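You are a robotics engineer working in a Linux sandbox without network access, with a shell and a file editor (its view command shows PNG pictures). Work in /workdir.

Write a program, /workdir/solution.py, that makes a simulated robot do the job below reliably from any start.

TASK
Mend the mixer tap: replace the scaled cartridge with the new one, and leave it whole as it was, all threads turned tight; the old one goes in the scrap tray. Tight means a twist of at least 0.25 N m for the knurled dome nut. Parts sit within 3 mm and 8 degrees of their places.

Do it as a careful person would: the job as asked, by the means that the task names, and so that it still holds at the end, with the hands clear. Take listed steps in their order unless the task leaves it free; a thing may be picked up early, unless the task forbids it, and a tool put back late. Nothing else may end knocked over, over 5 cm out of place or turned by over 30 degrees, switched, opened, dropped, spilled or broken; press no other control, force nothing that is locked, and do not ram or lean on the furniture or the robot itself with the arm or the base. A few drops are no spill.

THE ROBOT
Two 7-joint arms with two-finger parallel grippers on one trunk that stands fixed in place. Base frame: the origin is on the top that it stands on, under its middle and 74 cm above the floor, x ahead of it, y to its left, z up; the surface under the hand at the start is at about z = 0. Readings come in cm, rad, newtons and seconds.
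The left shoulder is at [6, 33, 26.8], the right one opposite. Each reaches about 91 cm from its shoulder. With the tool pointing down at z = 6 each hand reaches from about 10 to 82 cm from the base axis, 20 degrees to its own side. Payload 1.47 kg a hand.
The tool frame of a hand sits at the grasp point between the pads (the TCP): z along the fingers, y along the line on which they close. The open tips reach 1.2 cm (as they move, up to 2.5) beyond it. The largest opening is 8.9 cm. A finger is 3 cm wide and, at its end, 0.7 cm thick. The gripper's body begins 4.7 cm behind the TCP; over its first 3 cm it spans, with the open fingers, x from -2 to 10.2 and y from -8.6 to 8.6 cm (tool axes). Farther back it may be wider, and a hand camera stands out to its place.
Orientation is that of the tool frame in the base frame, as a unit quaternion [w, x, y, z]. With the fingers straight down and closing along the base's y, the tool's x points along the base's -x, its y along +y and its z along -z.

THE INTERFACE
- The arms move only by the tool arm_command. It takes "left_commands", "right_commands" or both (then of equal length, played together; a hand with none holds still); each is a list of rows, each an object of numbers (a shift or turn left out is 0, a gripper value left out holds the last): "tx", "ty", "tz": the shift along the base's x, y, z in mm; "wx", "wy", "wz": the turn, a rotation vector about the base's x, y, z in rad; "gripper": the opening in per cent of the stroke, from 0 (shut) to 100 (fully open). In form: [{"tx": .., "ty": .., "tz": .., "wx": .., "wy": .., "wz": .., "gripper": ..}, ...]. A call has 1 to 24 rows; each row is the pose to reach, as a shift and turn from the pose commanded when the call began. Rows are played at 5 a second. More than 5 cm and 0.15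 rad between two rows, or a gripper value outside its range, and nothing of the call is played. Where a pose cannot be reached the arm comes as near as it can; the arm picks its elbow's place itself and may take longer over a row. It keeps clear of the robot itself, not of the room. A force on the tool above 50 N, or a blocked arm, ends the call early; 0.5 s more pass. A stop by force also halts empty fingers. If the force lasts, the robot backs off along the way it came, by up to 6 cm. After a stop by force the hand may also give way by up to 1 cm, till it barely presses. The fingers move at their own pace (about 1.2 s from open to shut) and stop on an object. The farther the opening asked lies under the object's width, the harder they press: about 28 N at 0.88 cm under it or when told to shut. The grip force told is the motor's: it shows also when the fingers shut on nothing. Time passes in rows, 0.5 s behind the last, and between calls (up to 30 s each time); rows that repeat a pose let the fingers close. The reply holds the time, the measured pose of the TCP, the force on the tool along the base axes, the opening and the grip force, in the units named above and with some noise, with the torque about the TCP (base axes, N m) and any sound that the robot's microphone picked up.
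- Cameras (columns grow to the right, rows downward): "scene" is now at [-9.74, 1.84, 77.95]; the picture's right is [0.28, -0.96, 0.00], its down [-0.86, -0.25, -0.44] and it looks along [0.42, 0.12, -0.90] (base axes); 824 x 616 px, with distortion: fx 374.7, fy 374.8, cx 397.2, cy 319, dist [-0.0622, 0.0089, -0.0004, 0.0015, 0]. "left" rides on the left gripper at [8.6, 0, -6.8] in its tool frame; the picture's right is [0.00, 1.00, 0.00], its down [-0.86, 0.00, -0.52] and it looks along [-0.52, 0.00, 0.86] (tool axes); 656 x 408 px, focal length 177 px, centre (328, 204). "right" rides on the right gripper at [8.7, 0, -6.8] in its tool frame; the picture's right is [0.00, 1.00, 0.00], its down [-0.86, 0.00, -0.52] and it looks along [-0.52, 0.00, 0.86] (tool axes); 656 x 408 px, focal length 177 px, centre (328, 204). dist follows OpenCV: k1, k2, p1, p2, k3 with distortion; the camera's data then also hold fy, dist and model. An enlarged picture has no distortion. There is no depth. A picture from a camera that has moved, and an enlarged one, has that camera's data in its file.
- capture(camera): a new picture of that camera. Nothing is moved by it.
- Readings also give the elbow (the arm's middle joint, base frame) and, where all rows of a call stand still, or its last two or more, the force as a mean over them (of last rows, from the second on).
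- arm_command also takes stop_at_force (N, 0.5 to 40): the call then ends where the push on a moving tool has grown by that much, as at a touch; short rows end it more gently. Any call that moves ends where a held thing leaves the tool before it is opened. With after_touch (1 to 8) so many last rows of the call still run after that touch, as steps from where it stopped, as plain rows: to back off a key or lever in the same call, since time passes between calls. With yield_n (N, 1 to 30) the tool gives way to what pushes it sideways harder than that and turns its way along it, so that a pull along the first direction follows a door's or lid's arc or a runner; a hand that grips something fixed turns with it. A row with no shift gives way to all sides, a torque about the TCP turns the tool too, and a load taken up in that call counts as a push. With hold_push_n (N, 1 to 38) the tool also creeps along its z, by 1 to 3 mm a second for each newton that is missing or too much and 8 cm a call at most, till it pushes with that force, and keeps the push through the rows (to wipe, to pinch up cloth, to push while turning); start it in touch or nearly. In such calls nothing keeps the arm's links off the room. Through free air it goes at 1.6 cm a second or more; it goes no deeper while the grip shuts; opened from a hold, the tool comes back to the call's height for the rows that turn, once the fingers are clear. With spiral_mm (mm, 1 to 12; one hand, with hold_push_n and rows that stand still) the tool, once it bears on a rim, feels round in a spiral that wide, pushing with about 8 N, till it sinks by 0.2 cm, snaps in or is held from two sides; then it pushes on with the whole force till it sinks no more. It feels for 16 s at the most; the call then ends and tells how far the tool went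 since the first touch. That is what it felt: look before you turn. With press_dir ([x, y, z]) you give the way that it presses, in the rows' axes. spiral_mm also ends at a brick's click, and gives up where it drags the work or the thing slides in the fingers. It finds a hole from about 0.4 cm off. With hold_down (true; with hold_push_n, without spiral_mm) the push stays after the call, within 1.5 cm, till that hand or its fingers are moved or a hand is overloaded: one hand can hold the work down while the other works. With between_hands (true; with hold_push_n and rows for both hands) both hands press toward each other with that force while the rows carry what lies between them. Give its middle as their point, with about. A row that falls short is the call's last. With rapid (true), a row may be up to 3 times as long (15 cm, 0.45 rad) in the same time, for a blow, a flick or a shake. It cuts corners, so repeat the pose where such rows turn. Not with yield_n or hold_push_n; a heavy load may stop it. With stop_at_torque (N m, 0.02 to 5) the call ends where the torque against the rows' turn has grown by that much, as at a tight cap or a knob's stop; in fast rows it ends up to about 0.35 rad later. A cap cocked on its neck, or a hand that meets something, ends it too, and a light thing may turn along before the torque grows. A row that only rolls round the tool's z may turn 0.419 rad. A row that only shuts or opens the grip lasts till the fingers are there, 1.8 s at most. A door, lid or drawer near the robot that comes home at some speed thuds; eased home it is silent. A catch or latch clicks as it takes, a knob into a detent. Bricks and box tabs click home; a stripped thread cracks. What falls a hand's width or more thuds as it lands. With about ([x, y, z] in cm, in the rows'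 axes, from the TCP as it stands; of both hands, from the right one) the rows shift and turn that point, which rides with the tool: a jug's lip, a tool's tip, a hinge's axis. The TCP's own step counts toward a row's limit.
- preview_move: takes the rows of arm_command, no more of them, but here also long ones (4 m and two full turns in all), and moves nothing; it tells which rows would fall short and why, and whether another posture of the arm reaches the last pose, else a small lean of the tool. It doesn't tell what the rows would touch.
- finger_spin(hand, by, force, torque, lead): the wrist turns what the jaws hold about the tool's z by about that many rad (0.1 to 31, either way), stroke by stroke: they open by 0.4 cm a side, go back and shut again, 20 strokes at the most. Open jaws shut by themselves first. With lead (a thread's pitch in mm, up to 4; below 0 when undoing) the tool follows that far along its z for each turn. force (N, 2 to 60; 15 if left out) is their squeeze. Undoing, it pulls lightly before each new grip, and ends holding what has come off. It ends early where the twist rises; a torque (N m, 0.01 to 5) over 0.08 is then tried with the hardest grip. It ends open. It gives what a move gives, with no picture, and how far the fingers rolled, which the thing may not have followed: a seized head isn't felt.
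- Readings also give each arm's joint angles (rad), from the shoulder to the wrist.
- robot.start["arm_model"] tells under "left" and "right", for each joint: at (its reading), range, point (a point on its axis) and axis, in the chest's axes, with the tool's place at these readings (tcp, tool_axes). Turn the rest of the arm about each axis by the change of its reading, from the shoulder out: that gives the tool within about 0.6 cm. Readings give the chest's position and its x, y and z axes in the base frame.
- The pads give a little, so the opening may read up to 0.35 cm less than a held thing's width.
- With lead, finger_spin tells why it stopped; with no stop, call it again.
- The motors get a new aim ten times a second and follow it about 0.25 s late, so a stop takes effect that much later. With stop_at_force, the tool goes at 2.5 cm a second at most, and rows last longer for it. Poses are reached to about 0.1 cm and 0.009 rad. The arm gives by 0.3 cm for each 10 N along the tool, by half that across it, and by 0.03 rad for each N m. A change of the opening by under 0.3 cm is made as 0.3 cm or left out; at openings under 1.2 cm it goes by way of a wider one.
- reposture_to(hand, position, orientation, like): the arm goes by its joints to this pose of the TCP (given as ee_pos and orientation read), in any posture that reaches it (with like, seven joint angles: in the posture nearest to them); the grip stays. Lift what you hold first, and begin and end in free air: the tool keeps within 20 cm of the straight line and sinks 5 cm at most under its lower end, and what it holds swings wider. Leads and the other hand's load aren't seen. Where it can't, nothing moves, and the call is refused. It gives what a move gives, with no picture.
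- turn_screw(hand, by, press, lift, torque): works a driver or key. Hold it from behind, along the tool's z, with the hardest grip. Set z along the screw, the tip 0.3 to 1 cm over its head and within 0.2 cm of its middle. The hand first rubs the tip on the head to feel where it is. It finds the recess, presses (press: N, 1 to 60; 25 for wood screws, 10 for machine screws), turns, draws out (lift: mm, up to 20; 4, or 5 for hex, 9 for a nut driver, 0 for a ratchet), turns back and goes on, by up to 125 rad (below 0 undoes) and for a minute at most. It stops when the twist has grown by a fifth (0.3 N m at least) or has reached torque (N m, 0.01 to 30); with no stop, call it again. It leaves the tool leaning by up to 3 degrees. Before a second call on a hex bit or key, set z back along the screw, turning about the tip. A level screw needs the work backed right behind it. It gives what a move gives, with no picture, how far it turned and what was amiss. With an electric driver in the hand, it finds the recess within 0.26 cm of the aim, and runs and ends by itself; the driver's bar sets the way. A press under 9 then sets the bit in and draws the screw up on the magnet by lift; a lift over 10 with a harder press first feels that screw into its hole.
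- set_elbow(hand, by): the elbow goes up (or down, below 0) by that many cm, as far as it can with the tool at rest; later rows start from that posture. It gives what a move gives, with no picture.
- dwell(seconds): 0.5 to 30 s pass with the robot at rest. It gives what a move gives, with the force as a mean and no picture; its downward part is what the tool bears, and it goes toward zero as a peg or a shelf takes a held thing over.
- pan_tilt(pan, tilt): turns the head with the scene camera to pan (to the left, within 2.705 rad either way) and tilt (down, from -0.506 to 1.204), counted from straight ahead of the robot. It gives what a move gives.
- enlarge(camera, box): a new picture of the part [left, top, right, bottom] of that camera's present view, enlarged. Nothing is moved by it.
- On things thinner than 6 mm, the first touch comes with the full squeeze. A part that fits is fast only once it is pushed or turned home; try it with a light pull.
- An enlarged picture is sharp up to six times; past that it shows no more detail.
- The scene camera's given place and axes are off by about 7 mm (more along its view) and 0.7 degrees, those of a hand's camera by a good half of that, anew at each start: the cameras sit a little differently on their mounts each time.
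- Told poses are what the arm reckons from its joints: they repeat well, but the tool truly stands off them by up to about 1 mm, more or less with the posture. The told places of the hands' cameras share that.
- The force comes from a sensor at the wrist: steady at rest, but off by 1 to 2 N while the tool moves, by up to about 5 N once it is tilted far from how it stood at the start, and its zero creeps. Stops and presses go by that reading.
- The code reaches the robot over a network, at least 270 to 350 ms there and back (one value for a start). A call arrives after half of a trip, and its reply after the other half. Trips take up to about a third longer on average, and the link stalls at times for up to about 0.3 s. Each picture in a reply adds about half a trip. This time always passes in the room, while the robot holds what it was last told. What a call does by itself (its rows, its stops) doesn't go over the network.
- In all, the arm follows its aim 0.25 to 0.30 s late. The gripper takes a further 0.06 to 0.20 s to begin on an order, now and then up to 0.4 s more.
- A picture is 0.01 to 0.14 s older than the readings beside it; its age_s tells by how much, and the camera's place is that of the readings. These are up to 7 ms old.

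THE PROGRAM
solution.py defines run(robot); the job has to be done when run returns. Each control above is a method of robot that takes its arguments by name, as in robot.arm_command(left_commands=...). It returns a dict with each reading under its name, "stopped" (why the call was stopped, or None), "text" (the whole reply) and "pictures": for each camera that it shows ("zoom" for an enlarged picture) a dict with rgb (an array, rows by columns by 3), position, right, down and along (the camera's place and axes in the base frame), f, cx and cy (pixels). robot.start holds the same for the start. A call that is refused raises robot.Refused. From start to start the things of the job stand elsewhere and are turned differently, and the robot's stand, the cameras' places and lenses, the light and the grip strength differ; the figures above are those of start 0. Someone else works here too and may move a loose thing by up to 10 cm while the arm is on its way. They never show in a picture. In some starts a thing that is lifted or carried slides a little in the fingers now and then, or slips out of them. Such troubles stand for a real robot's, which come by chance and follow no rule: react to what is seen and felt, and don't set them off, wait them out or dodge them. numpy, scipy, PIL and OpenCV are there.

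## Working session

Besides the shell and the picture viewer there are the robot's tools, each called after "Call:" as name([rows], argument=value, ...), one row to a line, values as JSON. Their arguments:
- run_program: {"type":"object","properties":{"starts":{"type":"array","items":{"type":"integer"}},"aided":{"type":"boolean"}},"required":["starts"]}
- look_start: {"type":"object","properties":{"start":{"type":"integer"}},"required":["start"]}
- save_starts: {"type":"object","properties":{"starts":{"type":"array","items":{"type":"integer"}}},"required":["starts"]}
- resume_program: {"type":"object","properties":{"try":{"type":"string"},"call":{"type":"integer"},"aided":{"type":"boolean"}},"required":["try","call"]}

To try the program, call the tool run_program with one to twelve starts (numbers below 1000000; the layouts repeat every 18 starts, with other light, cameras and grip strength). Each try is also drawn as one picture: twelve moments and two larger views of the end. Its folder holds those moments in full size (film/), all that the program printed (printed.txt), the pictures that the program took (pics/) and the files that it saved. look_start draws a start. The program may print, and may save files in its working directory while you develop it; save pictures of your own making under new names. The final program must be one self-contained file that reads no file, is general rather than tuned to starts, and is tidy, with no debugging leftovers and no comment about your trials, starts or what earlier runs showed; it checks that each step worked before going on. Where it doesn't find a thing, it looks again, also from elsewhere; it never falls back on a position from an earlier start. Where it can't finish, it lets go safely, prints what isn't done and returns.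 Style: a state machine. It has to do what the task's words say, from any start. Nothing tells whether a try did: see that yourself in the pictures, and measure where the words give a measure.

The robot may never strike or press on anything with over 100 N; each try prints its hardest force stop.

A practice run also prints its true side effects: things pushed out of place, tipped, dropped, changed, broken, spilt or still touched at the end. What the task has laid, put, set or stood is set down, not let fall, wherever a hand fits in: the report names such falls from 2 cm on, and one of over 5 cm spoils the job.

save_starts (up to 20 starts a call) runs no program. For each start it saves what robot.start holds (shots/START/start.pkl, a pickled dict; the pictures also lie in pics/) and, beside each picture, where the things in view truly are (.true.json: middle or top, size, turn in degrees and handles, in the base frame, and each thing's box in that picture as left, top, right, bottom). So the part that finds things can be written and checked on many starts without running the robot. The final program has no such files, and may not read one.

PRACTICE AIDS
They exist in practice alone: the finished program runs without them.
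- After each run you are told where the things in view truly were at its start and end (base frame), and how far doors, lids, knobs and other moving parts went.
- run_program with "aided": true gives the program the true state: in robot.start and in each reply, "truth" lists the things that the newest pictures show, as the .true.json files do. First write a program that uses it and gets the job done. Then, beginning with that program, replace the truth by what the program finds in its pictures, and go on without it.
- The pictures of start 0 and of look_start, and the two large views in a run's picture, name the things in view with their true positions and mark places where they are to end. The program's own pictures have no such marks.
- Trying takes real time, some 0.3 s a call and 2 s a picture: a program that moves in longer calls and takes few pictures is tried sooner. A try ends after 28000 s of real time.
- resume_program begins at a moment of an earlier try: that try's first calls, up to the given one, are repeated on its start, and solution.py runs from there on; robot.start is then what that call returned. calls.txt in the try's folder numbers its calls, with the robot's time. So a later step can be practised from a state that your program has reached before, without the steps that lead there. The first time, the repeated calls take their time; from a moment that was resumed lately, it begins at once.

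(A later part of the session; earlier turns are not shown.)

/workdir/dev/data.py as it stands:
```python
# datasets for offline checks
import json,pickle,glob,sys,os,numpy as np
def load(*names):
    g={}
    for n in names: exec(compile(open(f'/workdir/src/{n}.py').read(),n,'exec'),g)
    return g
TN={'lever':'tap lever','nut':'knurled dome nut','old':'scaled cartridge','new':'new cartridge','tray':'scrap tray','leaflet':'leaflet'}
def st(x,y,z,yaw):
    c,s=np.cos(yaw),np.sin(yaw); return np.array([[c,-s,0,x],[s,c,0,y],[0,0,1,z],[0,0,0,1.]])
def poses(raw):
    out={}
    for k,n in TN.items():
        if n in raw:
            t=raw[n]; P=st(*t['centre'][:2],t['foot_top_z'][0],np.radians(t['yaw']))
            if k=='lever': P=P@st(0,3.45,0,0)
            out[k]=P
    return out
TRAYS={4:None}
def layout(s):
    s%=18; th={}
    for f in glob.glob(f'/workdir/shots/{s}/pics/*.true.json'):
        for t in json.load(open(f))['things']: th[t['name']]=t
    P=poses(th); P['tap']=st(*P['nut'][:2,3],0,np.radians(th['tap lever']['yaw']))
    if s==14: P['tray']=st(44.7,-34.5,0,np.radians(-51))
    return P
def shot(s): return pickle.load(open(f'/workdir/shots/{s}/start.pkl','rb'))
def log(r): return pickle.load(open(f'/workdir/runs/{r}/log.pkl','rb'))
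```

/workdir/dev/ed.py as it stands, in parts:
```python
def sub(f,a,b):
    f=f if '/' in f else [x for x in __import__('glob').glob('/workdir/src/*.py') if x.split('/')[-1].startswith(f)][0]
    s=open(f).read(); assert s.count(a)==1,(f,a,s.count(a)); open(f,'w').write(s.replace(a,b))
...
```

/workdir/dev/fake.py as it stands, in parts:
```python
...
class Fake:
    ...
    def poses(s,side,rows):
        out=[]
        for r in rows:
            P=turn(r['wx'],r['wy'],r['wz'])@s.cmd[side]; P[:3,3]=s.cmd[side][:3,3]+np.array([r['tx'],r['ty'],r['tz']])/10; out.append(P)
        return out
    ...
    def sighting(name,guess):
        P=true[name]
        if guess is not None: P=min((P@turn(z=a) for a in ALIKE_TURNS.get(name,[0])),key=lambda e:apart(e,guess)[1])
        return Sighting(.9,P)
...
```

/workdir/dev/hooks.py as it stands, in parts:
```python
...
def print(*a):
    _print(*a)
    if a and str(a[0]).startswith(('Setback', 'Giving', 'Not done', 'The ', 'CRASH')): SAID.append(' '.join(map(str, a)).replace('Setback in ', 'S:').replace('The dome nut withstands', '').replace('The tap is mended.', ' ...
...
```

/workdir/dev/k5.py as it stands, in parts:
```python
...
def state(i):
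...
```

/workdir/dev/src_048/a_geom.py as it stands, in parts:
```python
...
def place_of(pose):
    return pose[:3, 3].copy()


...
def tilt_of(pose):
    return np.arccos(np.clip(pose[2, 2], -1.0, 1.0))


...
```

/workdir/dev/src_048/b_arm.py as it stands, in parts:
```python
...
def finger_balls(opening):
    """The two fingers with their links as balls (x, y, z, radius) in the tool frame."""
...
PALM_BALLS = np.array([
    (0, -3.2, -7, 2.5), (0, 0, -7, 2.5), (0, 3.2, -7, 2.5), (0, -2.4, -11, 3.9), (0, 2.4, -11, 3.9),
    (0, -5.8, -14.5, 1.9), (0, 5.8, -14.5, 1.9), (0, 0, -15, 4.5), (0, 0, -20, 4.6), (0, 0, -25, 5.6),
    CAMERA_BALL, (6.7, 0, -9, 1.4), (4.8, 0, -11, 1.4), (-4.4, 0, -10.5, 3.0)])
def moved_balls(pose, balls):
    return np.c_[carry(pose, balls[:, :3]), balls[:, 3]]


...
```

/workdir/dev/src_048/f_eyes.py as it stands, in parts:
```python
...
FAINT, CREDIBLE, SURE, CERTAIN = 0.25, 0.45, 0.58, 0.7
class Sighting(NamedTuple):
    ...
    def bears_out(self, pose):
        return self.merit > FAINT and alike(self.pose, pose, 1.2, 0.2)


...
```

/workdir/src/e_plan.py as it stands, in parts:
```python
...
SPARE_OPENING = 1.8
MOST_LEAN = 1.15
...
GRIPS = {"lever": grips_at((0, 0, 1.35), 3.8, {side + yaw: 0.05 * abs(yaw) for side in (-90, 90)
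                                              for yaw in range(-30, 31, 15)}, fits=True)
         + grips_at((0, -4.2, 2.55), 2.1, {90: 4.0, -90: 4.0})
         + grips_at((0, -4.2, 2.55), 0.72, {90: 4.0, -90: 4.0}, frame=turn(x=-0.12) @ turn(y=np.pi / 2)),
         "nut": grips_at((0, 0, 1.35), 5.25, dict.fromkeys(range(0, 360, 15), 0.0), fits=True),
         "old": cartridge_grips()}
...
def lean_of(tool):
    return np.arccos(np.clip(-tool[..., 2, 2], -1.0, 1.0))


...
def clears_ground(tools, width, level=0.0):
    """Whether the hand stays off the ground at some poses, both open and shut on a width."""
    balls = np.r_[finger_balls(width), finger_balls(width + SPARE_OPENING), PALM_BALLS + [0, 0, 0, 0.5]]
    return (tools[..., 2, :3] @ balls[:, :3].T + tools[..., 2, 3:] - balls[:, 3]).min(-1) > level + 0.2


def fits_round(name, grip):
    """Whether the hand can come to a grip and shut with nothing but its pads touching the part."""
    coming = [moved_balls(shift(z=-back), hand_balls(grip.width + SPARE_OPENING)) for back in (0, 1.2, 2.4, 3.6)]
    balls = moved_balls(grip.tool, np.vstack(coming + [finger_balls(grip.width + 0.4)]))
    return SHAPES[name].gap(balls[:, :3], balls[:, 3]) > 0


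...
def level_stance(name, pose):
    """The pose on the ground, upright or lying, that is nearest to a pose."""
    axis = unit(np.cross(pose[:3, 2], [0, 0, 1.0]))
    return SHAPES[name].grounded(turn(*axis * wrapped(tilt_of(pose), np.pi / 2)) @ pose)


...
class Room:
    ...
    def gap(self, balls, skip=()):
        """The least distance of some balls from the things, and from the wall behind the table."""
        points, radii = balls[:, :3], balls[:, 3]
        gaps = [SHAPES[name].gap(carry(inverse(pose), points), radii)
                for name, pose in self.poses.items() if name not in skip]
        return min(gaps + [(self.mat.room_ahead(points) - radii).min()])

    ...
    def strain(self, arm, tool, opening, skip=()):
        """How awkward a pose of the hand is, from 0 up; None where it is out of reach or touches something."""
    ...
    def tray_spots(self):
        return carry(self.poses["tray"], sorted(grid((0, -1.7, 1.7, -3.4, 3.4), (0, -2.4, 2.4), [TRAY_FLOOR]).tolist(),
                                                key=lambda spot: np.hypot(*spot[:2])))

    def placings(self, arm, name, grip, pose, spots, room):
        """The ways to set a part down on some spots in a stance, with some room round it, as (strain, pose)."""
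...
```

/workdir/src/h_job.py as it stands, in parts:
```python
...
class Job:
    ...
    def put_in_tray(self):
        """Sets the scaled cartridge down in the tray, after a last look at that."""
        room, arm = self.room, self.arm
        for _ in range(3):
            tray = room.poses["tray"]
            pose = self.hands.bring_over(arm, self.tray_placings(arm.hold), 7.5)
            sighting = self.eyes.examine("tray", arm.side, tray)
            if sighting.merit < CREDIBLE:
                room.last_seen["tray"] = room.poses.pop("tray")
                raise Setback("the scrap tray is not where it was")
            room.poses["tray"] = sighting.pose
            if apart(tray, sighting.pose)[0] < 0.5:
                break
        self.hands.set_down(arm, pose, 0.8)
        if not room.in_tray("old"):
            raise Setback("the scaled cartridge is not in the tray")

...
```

```bash
cd /workdir; for s in 7 8 1; do echo "== $s"; sed -n '/STAGED/,$p' runs/050_start$s/printed.txt | grep -v "^\. \|stroke" | cut -c1-170 | egrep -v "seek|swarm|preview|examine old|leaflet" | head -60; done; cat dev/k1.py; cat dev/fake.py | head -90
```

```text
== 7
[155 t272] STAGED at [25.62 -1.27  1.63] yaw 106 tilt 50 | err [-0.5   0.37 -6.89] 0deg truetilt 50 BAD
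[155 t272] == take_stock cpu 24
[192 t329]   look_round old near [30.42 -0.97  1.8 ] merit 0.77 at [25.58 -1.45  1.75] yaw -62 tilt 58 | err [-0.25  0.46  0.79] 13deg truetilt 57 BAD
[196 t338]   examine tray left merit 0.87 at [23.58 -0.44  0.02] yaw 160 tilt 0 | err [-0.12  0.07 -0.01] 0deg truetilt 0
[196 t338] STAGED truth {'name': 'scaled cartridge', 'centre': [28.2, -2.2, 3.5], 'size': [4.0, 3.5, 6.5], 'yaw': 105.0, 'tilt': 57, 'foot_top_z': [-0.5, 7.5]}
[196 t338] == scrap_old cpu 38
[196 t338] == inspect cpu 38
[230 t383]   look_round old near [30.3  -0.94  1.76] merit 0.75 at [25.6  -1.39  1.67] yaw -60 tilt 56 | err [-0.31  0.49  0.73] 15deg truetilt 57 BAD
[231 t383]   examine tray left merit 0.95 at [23.66 -0.2   0.01] yaw 160 tilt 0 | err [-0.04  0.3  -0.01] 0deg truetilt 0 BAD
[231 t383]   juts out True at [25.6  -1.39  1.67] yaw -60 tilt 56 | err [-0.31  0.49  0.73] 15deg truetilt 57 BAD
[237 t417]  left took old lean 4 roll 0.8 w 3.44 square False
[242 t423]   examine tray left merit 0.31 at [23.62 -0.48 -0.01] yaw 160 tilt 0 | err [-0.09  0.03 -0.05] 0deg truetilt 0
Setback in the scrap tray is not where it was
[242 t423] == take_stock cpu 68
[244 t426]   park old stance 15
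[251 t438]   NO MAT
[255 t448]     reposture_to left stopped: stopped (left hand): the held thing left the tool; the commanded pose is now the measured one [] p [53.38, 48.26, 10.91] F [0.4,
Setback in the scaled cartridge slipped out of the fingers
[257 t452] == take_stock cpu 70
[279 t478]   examine tray right merit 0.96 at [23.8  -0.74 -0.02] yaw 160 tilt 0
[279 t478] == inspect cpu 78
[285 t488]   examine tray left merit 0.75 at [23.58 -0.83  0.02] yaw 160 tilt 0
[285 t488] == scrap_old cpu 80
[293 t507]  left took old lean 0 roll -1.4 w 3.44 square False
[300 t519]   examine tray left merit 0.95 at [23.8  -0.33 -0.  ] yaw 160 tilt 0 | err [ 0.1   0.17 -0.01] 0deg truetilt 0
[304 t523]   examine tray left merit 0.93 at [23.8  -0.31 -0.  ] yaw 160 tilt 0 | err [ 0.1   0.19 -0.  ] 0deg truetilt 0
[305 t523]   load old seen True at [22.11 -2.91  9.24] yaw 147 tilt 90 | err [-0.45 -0.05  0.89] 3deg truetilt 94 BAD
[308 t528]     arm_command left stopped: stopped in row 8 (left hand): the force on the tool changed by as much as was asked; the commanded pose now lies on the row's lin
[308 t528]   lowered old to [22.09 -3.08  2.23] left -0.30
[311 t531] == inspect cpu 83
[317 t540]   examine tray left merit 0.95 at [23.75 -0.52  0.04] yaw 160 tilt 0 | err [ 0.05 -0.02  0.02] 0deg truetilt 0
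[317 t540]   juts out False at [22.05 -3.4   2.12] yaw 151 tilt 90 | err [-0.58 -0.15  0.89] 3deg truetilt 90 BAD
[321 t545]   juts out False at [22.   -3.43  2.12] yaw 151 tilt 90 | err [-0.62 -0.18  0.9 ] 3deg truetilt 90 BAD
The end done ([23.7, -0.7, 2.1], 90) False
[325 t550]   examine tray left merit 0.91 at [23.75 -0.48  0.01] yaw 160 tilt 0 | err [ 0.05  0.02 -0.01] 0deg truetilt 0
[331 t564]  left took old lean 7 roll -1.0 w 1.4 square False
[337 t572]   load old seen True at [22.58  1.42  9.38] yaw -120 tilt 55 | err [ 0.36 -0.36  0.66] -15deg truetilt 55 BAD
[340 t577]     arm_command left stopped: stopped in row 8 (left hand): the force on the tool changed by as much as was asked; the commanded pose now lies on the row's lin
[340 t577]   lowered old to [22.65  1.34  1.89] left -0.23
[342 t580] STAGED at [22.67  1.34  1.66] yaw -120 tilt 55 | err [ 0.46 -0.43 -7.06] -15deg truetilt 55 BAD
[342 t580] == take_stock cpu 88
[364 t612]   examine new left merit 0.68 at [17.94 14.48  0.01] yaw 73 tilt 0 | err [-0.06  0.07  0.01] -0deg truetilt 0
[368 t618]   examine tray left merit 0.95 at [23.81 -0.25  0.03] yaw 160 tilt 0 | err [0.11 0.25 0.03] 0deg truetilt 0
[368 t618] STAGED truth {'name': 'scaled cartridge', 'centre': [21.1, 4.4, 2.9], 'size': [4.0, 3.5, 6.5], 'yaw': 59.0, 'tilt': 73, 'foot_top_z': [-0.5, 6.4]}
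[368 t618] == scrap_old cpu 98
[368 t618] == inspect cpu 98
[373 t623]   examine tray left merit 0.89 at [23.76 -0.48  0.04] yaw 160 tilt 0 | err [0.05 0.02 0.04] 0deg truetilt 0
[373 t623]   juts out True at [22.58  1.96  1.38] yaw -123 tilt 73 | err [ 0.47 -0.06  0.23] -2deg truetilt 73 BAD
[377 t642]   juts out True at [22.55  1.99  1.47] yaw -161 tilt 71 | err [ 0.47 -0.07  0.34] -40deg truetilt 73 BAD
The end done ([21.1, 4.4, 2.9], 73) True
[377 t642] == withdraw cpu 115
[378 t647] END cpu 115
SUMMARY S:the scrap tray is not where it was | S:the scaled cartridge slipped out of the fingers | The end done ([23.7, -0.7, 2.1], 90) False | The end done ([21.1, 4.4, 
== 8
[157 t280] STAGED at [24.43 -0.98  1.57] yaw -108 tilt 58 | err [ 0.46 -0.5  -7.2 ] 0deg truetilt 58 BAD
[157 t280] == take_stock cpu 23
[192 t334]   look_round old near [23.18  1.7   2.04] merit 0.66 at [24.55 -0.41  1.89] yaw 115 tilt 67 | err [ 0.43 -0.37  0.9 ] 48deg truetilt 68 BAD
[197 t347]   examine new left merit 0.67 at [23.64 12.4   0.02] yaw 48 tilt 0 | err [0.04 0.01 0.01] -0deg truetilt 0
[203 t355]   examine tray left merit 0.92 at [25.11 -2.11  0.03] yaw 129 tilt 0 | err [-0.08 -0.01 -0.02] -0deg truetilt 0
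[203 t355] STAGED truth {'name': 'scaled cartridge', 'centre': [22.4, 1.6, 3.1], 'size': [4.0, 3.5, 6.5], 'yaw': -113.0, 'tilt': 68, 'foot_top_z': [-0.6, 6.8]}
[203 t355] == scrap_old cpu 39
[203 t355] == inspect cpu 39
[238 t403]   look_round old near [21.99  1.57  2.41] merit 0.74 at [24.57 -0.38  1.94] yaw 73 tilt 68 | err [ 0.39 -0.38  0.93] 6deg truetilt 68 BAD
[239 t403]   examine tray left merit 0.94 at [25.16 -2.15  0.02] yaw 129 tilt 0 | err [-0.03 -0.04 -0.01] -0deg truetilt 0
[239 t403]   juts out True at [24.57 -0.38  1.94] yaw 73 tilt 68 | err [ 0.39 -0.38  0.93] 6deg truetilt 68 BAD
[245 t437]  left took old lean 10 roll 0.3 w 3.44 square False
[250 t444]   examine tray left merit 0.97 at [25.25 -2.12  0.04] yaw 129 tilt 0 | err [ 0.05 -0.03  0.02] -0deg truetilt 0
[251 t444]   load old seen True at [27.93 -0.47  9.25] yaw 123 tilt 88 | err [0.12 0.47 0.53] 3deg truetilt 90 BAD
[254 t450]     arm_command left stopped: stopped in row 8 (left hand): the force on the tool changed by as much as was asked; the commanded pose now lies on the row's lin
[254 t450]   lowered old to [27.96 -0.5   2.14] left -0.28
[263 t466]   juts out False at [27.95 -0.48  2.12] yaw 125 tilt 86 | err [0.06 0.46 0.89] 4deg truetilt 90 BAD
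The end done ([25.4, -2.1, 2.1], 90) False
[269 t477]   examine tray left merit 0.93 at [25.12 -2.14  0.03] yaw 129 tilt 0 | err [-0.07 -0.04 -0.02] -0deg truetilt 0
[277 t495]  left took old lean 44 roll -0.8 w 1.36 square False
[285 t512]   load old seen True at [24.85  0.21  9.2 ] yaw 83 tilt 53 | err [-0.08 -0.4   0.12] 3deg truetilt 53 BAD
[288 t518]     arm_command left stopped: stopped in row 9 (left hand): the force on the tool changed by as much as was asked; the commanded pose now lies on the row's lin
[288 t518]   lowered old to [24.91  0.39  1.81] left -0.31
[290 t521] STAGED at [24.84  0.37  1.5 ] yaw 83 tilt 50 | err [ 0.01 -0.37 -7.53] 3deg truetilt 53 BAD
[290 t521] == take_stock cpu 72
[310 t551]   examine new left merit 0.65 at [23.64 12.38  0.02] yaw 48 tilt 0 | err [ 0.04 -0.01  0.01] 0deg truetilt 0
[316 t558]   examine tray left merit 0.86 at [25.17 -2.06  0.03] yaw 129 tilt 0 | err [-0.12 -0.06 -0.02] -0deg truetilt 0
[316 t558] STAGED truth {'name': 'scaled cartridge', 'centre': [25.3, 3.9, 3.0], 'size': [4.0, 3.5, 6.5], 'yaw': -132.0, 'tilt': 72, 'foot_top_z': [-0.2, 6.1]}
[316 t558] == scrap_old cpu 81
[316 t558] == inspect cpu 81
[321 t563]   examine tray left merit 0.91 at [25.15 -2.04  0.03] yaw 129 tilt 0 | err [-0.15 -0.04  0.02] -0deg truetilt 0
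[321 t563]   juts out True at [24.3   1.23  1.41] yaw 165 tilt 71 | err [-0.52  0.1  -0.02] -63deg truetilt 72 BAD
[328 t591]  left took old lean 26 roll -0.6 w 1.0 square False
[333 t597]   examine tray left merit 0.59 at [23.83 -1.63  0.  ] yaw 121 tilt 0 | err [ 0.03  0.17 -0.  ] -0deg truetilt 0
[337 t601]   examine tray left merit 0.67 at [23.74 -1.99  0.02] yaw 121 tilt 0 | err [-0.06 -0.2   0.  ] -0deg truetilt 0
[338 t601]   load old seen True at [25.39 -4.74  9.98] yaw -153 tilt 90 | err [ 0.39 -0.15  0.55] -38deg truetilt 86 BAD
[341 t607]     arm_command left stopped: stopped in row 6 (left hand): the force on the tool changed by as much as was asked; the commanded pose now lies on the row's lin
[341 t607]   lowered old to [25.28 -4.53  2.13] left 0.21
[349 t619]   juts out False at [25.76 -4.87  2.13] yaw 120 tilt 90 | err [ 0.45 -0.59  0.03] 3deg truetilt 83 BAD
The end done ([24.2, -1.8, 2.5], 83) False
[349 t619] == withdraw cpu 99
[350 t624] END cpu 99
SUMMARY The end done ([25.4, -2.1, 2.1], 90) False | The end done ([24.2, -1.8, 2.5], 83) False
== 1
[156 t286] STAGED at [20.52 10.23  1.65] yaw -142 tilt 58 | err [ 0.39  0.43 -7.41] 5deg truetilt 57 BAD
[156 t286] == take_stock cpu 23
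[191 t342]   look_round old near [18.55  7.93  2.14] merit 0.78 at [20.16  9.94  1.93] yaw 33 tilt 68 | err [0.33 0.42 0.22] -5deg truetilt 71 BAD
[196 t355]   examine tray left merit 0.92 at [20.94 10.49  0.02] yaw 127 tilt 0 | err [ 0.14 -0.01  0.01] 0deg truetilt 0
[196 t355] STAGED truth {'name': 'scaled cartridge', 'centre': [17.8, 8.2, 3.0], 'size': [4.0, 3.5, 6.5], 'yaw': -142.0, 'tilt': 71, 'foot_top_z': [0.1, 6.0]}
[196 t355] == scrap_old cpu 40
[196 t355] == inspect cpu 40
[228 t400]   look_round old near [18.61  7.98  2.16] merit 0.79 at [20.21  9.95  1.94] yaw -139 tilt 68 | err [0.37 0.44 0.23] 3deg truetilt 71 BAD
[229 t400]   examine tray left merit 0.98 at [20.78 10.28  0.05] yaw 127 tilt 0 | err [-0.01 -0.22  0.02] -0deg truetilt 0
[229 t400]   juts out True at [20.21  9.95  1.94] yaw -139 tilt 68 | err [0.37 0.44 0.23] 3deg truetilt 71 BAD
[237 t441]  left took old lean 2 roll -1.4 w 3.44 square False
[243 t448]   examine tray left merit 0.92 at [20.95 10.42 -0.01] yaw 127 tilt 0 | err [ 0.16 -0.08 -0.04] 0deg truetilt 0
[244 t448]   load old seen True at [22.35 13.07  9.92] yaw 16 tilt 92 | err [0.49 0.18 0.13] -34deg truetilt 92 BAD
[247 t454]     arm_command left stopped: stopped in row 7 (left hand): the force on the tool changed by as much as was asked; the commanded pose now lies on the row's lin
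[247 t454]   lowered old to [22.29 13.15  2.45] left -0.08
[255 t466]   juts out False at [22.28 13.62  1.81] yaw -126 tilt 80 | err [0.43 0.3  0.01] -9deg truetilt 83 BAD
The end done ([21.0, 10.7, 2.5], 83) False
[259 t470]   examine tray left merit 0.99 at [20.93 10.49  0.03] yaw 127 tilt 0 | err [ 0.13 -0.01  0.03] 0deg truetilt 0
[266 t486]  left took old lean 43 roll -0.6 w 1.0 square False
[273 t496]   load old seen True at [21.86  9.4   9.52] yaw -53 tilt 61 | err [-0.44  0.42  0.21] -0deg truetilt 61 BAD
[276 t502]     arm_command left stopped: stopped in row 9 (left hand): the force on the tool changed by as much as was asked; the commanded pose now lies on the row's lin
[276 t502]   lowered old to [22.09  9.    1.93] left -0.28
[278 t505] STAGED at [22.12  8.97  1.65] yaw -53 tilt 57 | err [-0.25  0.11 -7.6 ] -0deg truetilt 61 BAD
[278 t505] == take_stock cpu 74
[327 t581]   look_round old near [25.09  6.56  1.73] merit 0.87 at [22.1   8.82  1.75] yaw -55 tilt 57 | err [-0.53  0.38  0.3 ] -2deg truetilt 59 BAD
[332 t594]   examine tray left merit 0.91 at [20.95 10.48  0.02] yaw 127 tilt 0 | err [ 0.15 -0.02  0.01] 0deg truetilt 0
[332 t594] STAGED truth {'name': 'scaled cartridge', 'centre': [23.8, 6.7, 3.4], 'size': [4.0, 3.5, 6.5], 'yaw': -53.0, 'tilt': 59, 'foot_top_z': [0.0, 6.8]}
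[332 t594] == scrap_old cpu 92
[332 t594] == inspect cpu 92
[364 t639]   look_round old near [23.17  7.48  3.65] merit 0.87 at [22.14  8.86  1.76] yaw -54 tilt 57 | err [-0.5   0.4   0.31] -1deg truetilt 59 BAD
[365 t639]   examine tray left merit 0.87 at [20.99 10.41  0.03] yaw 127 tilt 0 | err [ 0.19 -0.09  0.02] -0deg truetilt 0
[365 t639]   juts out True at [22.14  8.86  1.76] yaw -54 tilt 57 | err [-0.5   0.4   0.31] -1deg truetilt 59 BAD
[372 t676]  left took old lean 3 roll 0.0 w 1.0 square False
[378 t683]   examine tray left merit 0.73 at [20.89 10.48 -0.06] yaw 127 tilt 0 | err [ 0.09 -0.02 -0.07] 0deg truetilt 0
[379 t683]   load old seen True at [18.16 14.52 10.04] yaw 131 tilt 92 | err [-0.47  0.35  0.04] 7deg truetilt 91 BAD
[382 t690]     arm_command left stopped: stopped in row 7 (left hand): the force on the tool changed by as much as was asked; the commanded pose now lies on the row's lin
[382 t690]   lowered old to [18.17 14.47  2.43] left -0.09
[390 t701]   juts out False at [17.98 14.65  1.9 ] yaw -51 tilt 80 | err [-0.53  0.32  0.1 ] 5deg truetilt 83 BAD
The end done ([19.8, 12.0, 2.5], 83) False
[390 t701] == withdraw cpu 125
[391 t706] END cpu 125
SUMMARY The end done ([21.0, 10.7, 2.5], 83) False | The end done ([19.8, 12.0, 2.5], 83) False
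from replay import *
np.set_printoptions(precision=2,suppress=True,linewidth=190,legacy='1.25')
L=logof(sys.argv[1])
for i in map(int,sys.argv[2:]):
    n,a,r=L[i]; side='left' if 'left_commands' in a or a.get('hand')=='left' else 'right'
    rows=a.get(side+'_commands')
    print(i,n,{k:v for k,v in a.items() if 'commands' not in k},rows and (len(rows),{k:round(v,2) for k,v in rows[-1].items() if abs(v)>.005 or k=='gripper'}),'->',r.get(side+'_ee_pos'),r.get(side+'_ft_force'),r.get(side+'_moment'),r.get(side+'_grip_width'))
# kinematic stand-in for the robot: checks planning and job logic offline (vision = truth)
import sys,time,copy,traceback; sys.path.insert(0,'/workdir/dev')
import vis; from vis import *
G=Job.run.__globals__
class Fake:
    class Refused(Exception): pass
    def __init__(s,n,verbose=False):
        s.start=shot(n); s.now={k:v for k,v in s.start.items()}; l=StillLink(s.start); s.model={a:Arm(l,a) for a in('left','right')}
        s.cmd={a:m.pose for a,m in s.model.items()}; s.t=0; s.calls=Counter(); s.verbose=verbose
        lay=layout(n); s.true={k:lay[k] for k in('tap','tray','new','leaflet') if k in lay}
        if 'tray' not in s.true: s.true['tray']={4:standing(25,3,0,.3),9:standing(40,-45,0,.3),15:standing(20,0,0,.3)}[n%18]
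        for k in('old','nut','lever'): s.true[k]=s.true['tap']@shift(z=SEAT_HEIGHT[k])
        s.true['whole']=s.true['tap']; s.mingap=99
    def reply(s,text='',stopped=None): return {**s.now,'t':s.t,'text':text,'stopped':stopped,'pictures':{}}
    def poses(s,side,rows):
        out=[]
        for r in rows:
            P=turn(r['wx'],r['wy'],r['wz'])@s.cmd[side]; P[:3,3]=s.cmd[side][:3,3]+np.array([r['tx'],r['ty'],r['tz']])/10; out.append(P)
        return out
    def set(s,side,P):
        s.cmd[side]=P; s.now[side+'_ee_pos']=list(P[:3,3]); s.now[side+'_orientation']=list(np.roll(Rotation.from_matrix(P[:3,:3]).as_quat(),1))
        j=s.model[side].posture(P)
        if j is not None: s.now[side+'_joint angles']=list(j)
    def arm_command(s,left_commands=None,right_commands=None,**o):
        side='left' if left_commands else 'right'; rows=left_commands or right_commands; ps=s.poses(side,rows); s.t+=.2*len(rows)+.8
        for a,b in zip([s.cmd[side]]+ps,ps):
            d,an=apart(a,b)
            if d>5 or an>(.419 if abs(a[2,2]-b[2,2])<1e-3 and d<.1 else .15): raise s.Refused(f'row too long {d:.1f} {an:.2f}')
        j=np.array(s.now[side+'_joint angles']); m=s.model[side]
        for P in ps:
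            for _ in range(3): j=m.nearer(j,P)[0]
            if hasattr(s,'room') and s.room.mat.limits.any(): s.mingap=min(s.mingap,s.room.link_gap(m,j))
            s.calls['swivel']=max(s.calls['swivel'],round(abs(j[2]),2))
        s.set(side,ps[-1]); s.now[side+'_joint angles']=list(j); s.calls['moves']+=1
        if 'gripper' in rows[-1]: s.now[side+'_grip_width']=rows[-1]['gripper']*STROKE/100 or s.width
        return s.reply()
    def preview_move(s,left_commands=None,right_commands=None):
        side='left' if left_commands else 'right'; ps=s.poses(side,left_commands or right_commands); s.t+=.3
        old=G['ROLL_LIMIT']; G['ROLL_LIMIT']=3.0; bad=[p for p in ps[::2]+ps[-1:] if apart(p,s.model[side].rest_tool)[0]>12 and s.model[side].posture(p) is None]; G['ROLL_LIMIT']=old
        if bad and s.verbose: print('      preview short',place_of(bad[0]))
        s.calls['short']+=bool(bad)
        return s.reply('fall short' if bad else 'ok')
    def reposture_to(s,hand,like,**k): s.t+=1; s.calls['rep']+=1; s.now[hand+'_joint angles']=like; return s.reply()
    def dwell(s,seconds): return s.reply()
    def pan_tilt(s,**k): return s.reply()
def install(job,fake,events):
    room,eyes,hands=job.room,job.eyes,job.hands; true=fake.true; fake.room=room
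    def sighting(name,guess):
        P=true[name]
        if guess is not None: P=min((P@turn(z=a) for a in ALIKE_TURNS.get(name,[0])),key=lambda e:apart(e,guess)[1])
        return Sighting(.9,P)
    eyes.wide=lambda c:View(fake.start['pictures'][c]); eyes.close_up=lambda *a:None
    eyes.examine=lambda n,c,g:sighting(n,g) if apart(true[n],g)[0]<4 else Sighting(0,g); eyes.seek=lambda n,g:sighting(n,g)
    eyes.shows_mat=lambda *a:True; eyes.measure_load=lambda a:True
    eyes.calibrate=lambda side,sh,shots:(eyes.calibrated.add(side),fake.calls.update(shots=len(shots)),true['tap'])[2]
    close_on=hands.close_on
    def close(arm,name,grip):
        fake.width=grip.width; close_on(arm,name,grip); fake.width=0
        if fake.verbose: print(f'   {fake.t:.0f} {arm.side} takes {name} at',place_of(true[name]),'tilt',round(np.degrees(tilt_of(true[name]))),'lean',round(np.degrees(lean_of(arm.pose))),'roll',round(arm.roll(arm.pose),1),'w',grip.width)
    hands.close_on=close
    def feel(arm,goal,force,step=.3):
        down=arm.held and goal[2,3]<arm.aim[2,3]-.5
        arm.line(shift(z=1.0)@goal if down else goal,step); return bool(down) or force==3
    hands.feel=feel; hands.press=lambda arm,enough:job.link.sounds.append('heard: snap')
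    def und(s): fake.calls[f'range{s.way} {s.last-s.first:.1f}']=round(s.arm.roll(s.axis),1); s.roll(s.last,.4); fake.width=5.25; s.grip_anew(); fake.width=0; return .5
    G['Strokes'].undo=G['Strokes'].tighten=und
    release=hands.release
    def rel(arm):
        n=arm.held; P=arm.load_pose
        if not room.over_tap(P):
            t=np.degrees(tilt_of(P)); m=carry(P,SHAPES[n].middle); z=room.ground([m],n)[0,2]
            if t<35: Q=turn(z=yaw_of(P))
            elif n=='lever': Q=min(TOPPLED[n],key=lambda r:apart(r,P)[1])
            else: Q=level_stance(n,P)
            P=shift(*m[:2],z)@SHAPES[n].grounded(Q@shift(*-np.zeros(3)))
        true[n]=P; release(arm); fake.calls['puts']+=1
        if fake.verbose: print(f'   {fake.t:.0f} puts {n} at',place_of(P),'tilt',round(np.degrees(tilt_of(arm.aim@inverse(np.eye(4))))),round(np.degrees(tilt_of(P))))
    hands.release=rel
    shove=hands.shove
    def shv(arm,name):
        r=shove(arm,name)
        if r:
            P=room.last_seen[name]; m=carry(P,SHAPES[name].middle); z=room.ground([m],name)[0,2]
            true[name]=shift(*m[:2],z)@SHAPES[name].grounded(P); fake.calls['shoves']+=1
            if fake.verbose: print(f'   {fake.t:.0f} {arm.side} shoves {name} to',m,'lean',round(np.degrees(lean_of(arm.aim))))
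        return r
    hands.shove=shv
    for state,f in events.items():
        def wrap(state=state,f=f,old=getattr(job,state),done=[]):
            if not done: done.append(1); f(job,fake)
```

```bash
cd /workdir; cat dev/replay.py; sed -n 1,60p dev/why.py; grep -n "class StillLink" -A14 dev/vis.py; grep -n "def cheapest_by_stages" -A20 src/*.py
```

```text
# replays a logged run through the present sources: replay.py RUN [last call]
import sys,pickle,glob,cv2,numpy as np
def unpack(r): return {**r,'pictures':{k:{**p,'rgb':cv2.imdecode(p['rgb'],1)} for k,p in r['pictures'].items()}}
def logof(run): return pickle.load(open(sorted(glob.glob(f'/workdir/runs/{run}*/log.pkl'))[0],'rb'))
class Stop(BaseException): pass
class Replay:
    class Refused(Exception): pass
    def __init__(s,run,last=10**9): s.log=logof(run); s.start=unpack(s.log[0][2]); s.i=0; s.last=last
    def __getattr__(s,name):
        def f(**a):
            if name=='reposture_to' and s.log[s.i+1][0]!=name: return unpack([e for e in s.log[:s.i+1] if 'left_ee_pos' in e[2]][-1][2])
            s.i+=1
            while s.i<len(s.log) and s.log[s.i][0]=='reposture_to'!=name: s.i+=1
            if s.i<len(s.log)-3 and s.log[s.i][0]!=name:
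                for k in (1,2):
                    if s.log[s.i+k][0]==name: s.i+=k; break
                else:
                    if name=='arm_command': s.i-=1; return unpack([e for e in s.log[:s.i+1] if 'left_ee_pos' in e[2]][-1][2])
            if s.i>=min(len(s.log),s.last): raise Stop('end')
            if s.log[s.i][0]!=name: raise Stop(f'call {s.i}: {name} instead of {s.log[s.i][0]}')
            return unpack(s.log[s.i][2])
        return f
def program(hooks=True):
    g={}
    for f in sorted(glob.glob('/workdir/src/*.py'))+['/workdir/dev/hooks.py']*hooks: exec(compile(open(f).read(),f,'exec'),g)
    return g
def go(g,run,last=10**9):
    r=Replay(run,last)
    if 'note' in g: g['note'](r.start); g['LOG'].clear(); g['LOG'].append(None)
    job=g['Job'](r)
    try: job.run()
    except Stop as e: print('stop:',e)
    return job,r
if __name__=='__main__': go(program(),sys.argv[1],*map(int,sys.argv[2:]))
# why.py RUN idx name : reasons for which grips on a part are ruled out, in the state after the examine at idx
import sys
from k5 import *
def reasons(room,arm,name):
    pose=room.poses[name]; C=Counter(); best=[]
    for g in GRIPS[name]:
        tool=pose@g.tool
        if lean_of(tool)>MOST_LEAN or abs(tool[2,1])>0.3: continue
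        if name in('old','new') and tilt_of(pose)>.8 and g.width<2: continue
        if not clears_ground(tool,g.width): C['ground']+=1; continue
        if not fits_round(name,g): C['round']+=1; continue
        if stance(name,g) is None: C['stance']+=1; continue
        o=g.width+SPARE_OPENING
        fingers,palm=moved_balls(tool,finger_balls(o)),moved_balls(tool,PALM_BALLS)
        gf,gp=room.gap(fingers,[name]),room.gap(palm)-.5
        own=room.robot_gap(arm,np.r_[fingers,palm],moved_balls(tool,guard_balls(o))); own0=room.robot_gap(arm,np.r_[fingers,palm])
        j=arm.posture(tool); j2=arm.posture(tool@shift(z=-HOVER))
        why=[k for k,b in dict(fing=gf<.2,palm=gp<.2,own=own<-.8,ik=j is None or j2 is None,link=j is not None and room.gap(arm.link_balls(j))<.5).items() if b]
        if not why and room.path(arm,tool@shift(z=-HOVER),STROKE) is None: why=['path']
        C['+'.join(why) or 'OK']+=1
        if len(why)<=1: best.append((why,round(np.degrees(lean_of(tool))),round(arm.roll(tool),1),round(gf,1),round(gp,1),round(own,1),round(own0,1)))
    return dict(C),best
if __name__=='__main__':
    i=int(sys.argv[2]); kind,args,room,eyes,pic=state(i); n,c,g=args
    room.poses[n]=eyes.examine(n,c,g).pose
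    print({k:(place_of(p),round(np.degrees(yaw_of(p)))) for k,p in room.poses.items()})
    for arm in room.arms:
        print(arm.side,place_of(arm.pose),arm.polar(carry(room.poses[n],SHAPES[n].middle)))
        o=room.other(arm); keep=o.balls; o.balls=lambda o=o:o.foot
        C,b=reasons(room,arm,n); print(C); print(b[:12]); o.balls=keep
5:class StillLink:
6-    def __init__(s,start): s.now=start; s.pictures=dict(start['pictures']); s.sounds=[]
7-def world(start):
8-    l=StillLink(start); arms=[Arm(l,s) for s in ('right','left')]; room=Room(arms); return l,room,Eyes(l,room)
9-def draw(view,items,hidden=lambda v,p:np.zeros(len(p),bool),k=1.0,text=''):
10-    im=cv2.resize(np.ascontiguousarray(view.rgb[...,::-1]),None,fx=k,fy=k,interpolation=cv2.INTER_CUBIC)
11-    for n,P in items:
12-        sh=SHAPES[n] if isinstance(n,str) else n
13-        p,t=sh.edges(carry(inverse(P),view.eye)); p=carry(P,p); t=t@P[:3,:3].T
14-        if not len(p): continue
15-        ok=~hidden(view,p)
16-        for u in view.project(p[ok]): cv2.circle(im,tuple(np.round(((u+.5)*k-.5)*16).astype(int).clip(-30000,30000)),int(16*1.2),(0,255,255),-1,cv2.LINE_AA,4)
17-    cv2.putText(im,text,(3,16),cv2.FONT_HERSHEY_SIMPLEX,0.6,(255,0,255),2)
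18-    return im
19-def sheet(ims,cols,out='/workdir/dev/m.png',w=None):
src/a_geom.py:107:def cheapest_by_stages(options, *stages):
src/a_geom.py-108-    """Like cheapest, with further costs of each choice that are worked out only as far as they matter."""
src/a_geom.py-109-    heap = sorted((cost, number, 0, choice) for number, (cost, choice) in enumerate(options))
src/a_geom.py-110-    while heap:
src/a_geom.py-111-        cost, number, stage, choice = heapq.heappop(heap)
src/a_geom.py-112-        if stage == len(stages):
src/a_geom.py-113-            yield choice
src/a_geom.py-114-        elif (more := stages[stage](choice)) is not None:
src/a_geom.py-115-            heapq.heappush(heap, (cost + more, number, stage + 1, choice))
src/a_geom.py-116-
src/a_geom.py-117-
src/a_geom.py-118-DOWN = turn(x=np.pi)
src/a_geom.py-119-
src/a_geom.py-120-
src/a_geom.py-121-# ---------------------------------------------------------------- shapes
src/a_geom.py-122-
src/a_geom.py-123-class Solid:
src/a_geom.py-124-    """The convex hull of some points."""
src/a_geom.py-125-
src/a_geom.py-126-    def __init__(self, points):
src/a_geom.py-127-        self.corners = np.array(points, float)
```

```bash
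cd /workdir/dev; cat k5.py; cat > k7.py <<'E'
# k7.py RUN : at each jutting old cartridge, why grips are ruled out
import sys,time
from k5 import *
for e,nxt in zip(SEEN_,SEEN_[1:]+[None]):
    pass
E
```

```text
# k5.py RUN idx.. : draws the examined sighting at these log indexes
from vis import *
import replay
L=replay.logof(sys.argv[1]); S=pickle.load(open(glob.glob(f'/workdir/runs/{sys.argv[1]}*/seen.pkl')[0],'rb'))
def state(i):
    kind,n,args,poses,held,corr,pics=max((s for s in S if s[1]<i and s[0]!='seek'),key=lambda s:s[1])
    l,room,eyes=world(replay.unpack(L[0][2])); l.now=[e[2] for e in L[:n] if 'left_ee_pos' in e[2]][-1]
    room.poses=dict(poses); eyes.corrections=dict(corr)
    for a in room.arms: a.held,h=held[a.side]; a.hold=h and Grip(*h)
    for c in CAMERAS: room.mat.add(View(replay.unpack(L[0][2])['pictures'][c]))
    l.call=lambda name,**k: replay.unpack(L[i-1][2])
    l.pictures={c:replay.unpack([e[2] for e in L[:i] if c in e[2]['pictures']][-1])['pictures'][c] for c in CAMERAS}
    return kind,args,room,eyes,list(replay.unpack(L[i-1][2])['pictures'].values())[0]
if __name__=='__main__':
    ims=[]
    for i in map(int,sys.argv[2:]):
        kind,args,room,eyes,pic=state(i)
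        if kind=='examine':
            n,c,g=args; s=eyes.examine(n,c,g); v=View(pic,eyes.corrections[c]); print(i,n,c,s.merit,place_of(s.pose))
            ims.append(draw(v,[(n,s.pose)]+[(k,p) for k,p in room.poses.items() if k=='leaflet'],room.hider(n,'leaflet'),text=f'{i} {n} {c} {s.merit:.2f}'))
        else:
            arm=eyes.arms[args[0]]; ok=eyes.measure_load(arm); v=View(pic,eyes.corrections[arm.side]); ims.append(draw(v,[(arm.held,arm.load_pose)],room.hider(arm.held),text=f'{i} load {ok}'))
    sheet(ims,min(3,len(ims)),w=620)
```

```bash
cd /workdir/dev; cat > k7.py <<'E'
# k7.py RUN idx side : at a jutting old cartridge, why grips are ruled out
import sys,time
from k5 import *
kind,args,room,eyes,pic=state(int(sys.argv[2])); arm=eyes.arms[sys.argv[3]]; name='old'
pose=room.poses['old']; print(kind,args[:2],place_of(pose),np.degrees(tilt_of(pose)))
C=Counter()
for g in GRIPS[name]:
    tool=pose@g.tool
    if lean_of(tool)>MOST_LEAN or abs(tool[2,1])>0.3: continue
    if not clears_ground(tool,g.width): C[g.width,'ground']+=1; continue
    if not fits_round(name,g): C[g.width,'round']+=1; continue
    o=g.width+SPARE_OPENING
    fingers,palm=moved_balls(tool,finger_balls(o)),moved_balls(tool,PALM_BALLS)
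    gf,gp=room.gap(fingers,[name]),room.gap(palm)-.5
    s=room.strain(arm,tool,o,[name])
    if s is None: C[g.width,'fing' if gf<.2 else 'palm' if gp<.2 else 'other']+=1; continue
    t=time.time(); p=next(room.placings(arm,'old',g,level_stance('old',pose),room.tray_spots(),0.5),[None])[0]
    C[g.width,'noplace' if p is None else 'OK']+=1; C['time']+=time.time()-t
print(C)
E
python k7.py 050_start2 234 right; python k7.py 050_start5 218 right;  python k7.py 050_start7 374 left
```

```text
Traceback (most recent call last):
  File "/workdir/dev/k7.py", line 4, in <module>
    kind,args,room,eyes,pic=state(int(sys.argv[2])); arm=eyes.arms[sys.argv[3]]; name='old'
                            ~~~~~^^^^^^^^^^^^^^^^^^
  File "/workdir/dev/k5.py", line 13, in state
    return kind,args,room,eyes,list(replay.unpack(L[i-1][2])['pictures'].values())[0]
                               ~~~~~~~~~~~~~~~~~~~~~~~~~~~~~~~~~~~~~~~~~~~~~~~~~~~^^^
IndexError: list index out of range
Traceback (most recent call last):
  File "/workdir/dev/k7.py", line 4, in <module>
    kind,args,room,eyes,pic=state(int(sys.argv[2])); arm=eyes.arms[sys.argv[3]]; name='old'
                            ~~~~~^^^^^^^^^^^^^^^^^^
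  File "/workdir/dev/k5.py", line 13, in state
    return kind,args,room,eyes,list(replay.unpack(L[i-1][2])['pictures'].values())[0]
                               ~~~~~~~~~~~~~~~~~~~~~~~~~~~~~~~~~~~~~~~~~~~~~~~~~~~^^^
IndexError: list index out of range
Traceback (most recent call last):
  File "/workdir/dev/k7.py", line 4, in <module>
    kind,args,room,eyes,pic=state(int(sys.argv[2])); arm=eyes.arms[sys.argv[3]]; name='old'
                            ~~~~~^^^^^^^^^^^^^^^^^^
  File "/workdir/dev/k5.py", line 13, in state
    return kind,args,room,eyes,list(replay.unpack(L[i-1][2])['pictures'].values())[0]
                               ~~~~~~~~~~~~~~~~~~~~~~~~~~~~~~~~~~~~~~~~~~~~~~~~~~~^^^
IndexError: list index out of range
```

```bash
cd /workdir/dev; python k7.py 050_start2 233 right; python k7.py 050_start5 217 right;  python k7.py 050_start7 373 left
```

```text
examine ['tray', 'right'] [ 19.98 -18.4    1.86] 68.55115481512334
Counter({(3.5, 'fing'): 110, (1.0, 'round'): 73, (3.5, 'ground'): 26, (1.0, 'other'): 25, (1.0, 'fing'): 22, (1.0, 'ground'): 15, (1.0, 'palm'): 1})
examine ['tray', 'right'] [ 18.59 -45.8    1.25] 74.94404777581164
Counter({(1.0, 'round'): 75, (3.5, 'ground'): 68, (3.5, 'fing'): 68, (1.0, 'fing'): 39, (1.0, 'ground'): 22})
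examine ['tray', 'left'] [22.58  1.96  1.38] 72.83355144721305
Counter({(3.5, 'fing'): 91, (1.25, 'round'): 89, (3.5, 'ground'): 53, (1.25, 'fing'): 31, (1.25, 'ground'): 24})
```

```bash
cd /workdir/dev; python - <<'E'
from ed import *
sub('h_job.py','''            if sighting.merit < CREDIBLE:
                room.last_seen["tray"]''','''            if sighting.merit < CREDIBLE and not sighting.bears_out(tray):
                room.last_seen["tray"]''')
E
cd ..; dev/build.sh; python dev/lint.py; cd dev; timeout 560 python fake.py 0 3 5 7 12 2>&1 | tail -12
```

```text
dup SHAPES 609 611
dup GRIPS 1091 1097
word 1613 def misses(trial):
word 1615 trace.view.correct(shift(*trial[:3]) @ turn(*trial[3:6]))
word 1616 return np.concatenate([(trace.offsets(first @ standing(*trial[6:])) - targets) * weights * 4 / trace.noise
word 1617 for trace, (targets, weights) in zip(traces, matches)] + [trial / spread])
0 right idle [18.99 55.51 38.  ] [ 0.32 -1.11 -0.6 ] gap 6.0 sim 237s cpu 20s {'short': 0, 'swivel': 0.61, 'moves': 121, 'rep': 12, 'shots': 8, 'puts': 7, 'range1 1.4': -1.6, 'range-1 1.4': -1.6} ['The dome nut withstands 0.50 N m.', 'The tap is mended.'] []
3 right idle [24.39 51.37 38.  ] [ 0.58 -1.11 -0.6 ] gap 6.0 sim 245s cpu 10s {'short': 0, 'swivel': 0.7, 'moves': 122, 'rep': 18, 'shots': 8, 'puts': 7, 'range1 5.0': 0.1, 'range-1 5.0': 0.1} ['The dome nut withstands 0.50 N m.', 'The tap is mended.'] []
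5 right idle [40.77 23.67 38.  ] [ 0.26 -0.38 -0.  ] gap 6.0 sim 237s cpu 16s {'short': 0, 'swivel': 0.65, 'moves': 121, 'rep': 17, 'shots': 8, 'puts': 7, 'range1 4.8': -0.0, 'range-1 4.8': -0.0} ['The dome nut withstands 0.50 N m.', 'The tap is mended.'] []
7 left idle [ 31.11 -26.26  38.  ] [ 0.21 -0.71  0.03] gap 6.0 sim 237s cpu 10s {'short': 0, 'swivel': 0.54, 'moves': 121, 'rep': 15, 'shots': 8, 'puts': 7, 'range1 5.0': 0.1, 'range-1 5.0': 0.1} ['The dome nut withstands 0.50 N m.', 'The tap is mended.'] []
12 right idle [31.13 39.74 38.  ] [ 1.11 -1.11 -0.6 ] gap 6.0 sim 240s cpu 30s {'short': 0, 'swivel': 0.73, 'moves': 120, 'rep': 21, 'shots': 8, 'puts': 7, 'range1 4.8': 0.0, 'range-1 4.8': 0.0} ['The dome nut withstands 0.50 N m.', 'The tap is mended.'] []
```

```bash
cd /workdir; cp -r src dev/src_051; cp solution.py dev/sol_051.py; grep -c truth solution.py; md5sum solution.py
```

```text
0
ba11af8d6d12e5112b55bb672a160f57  solution.py
```

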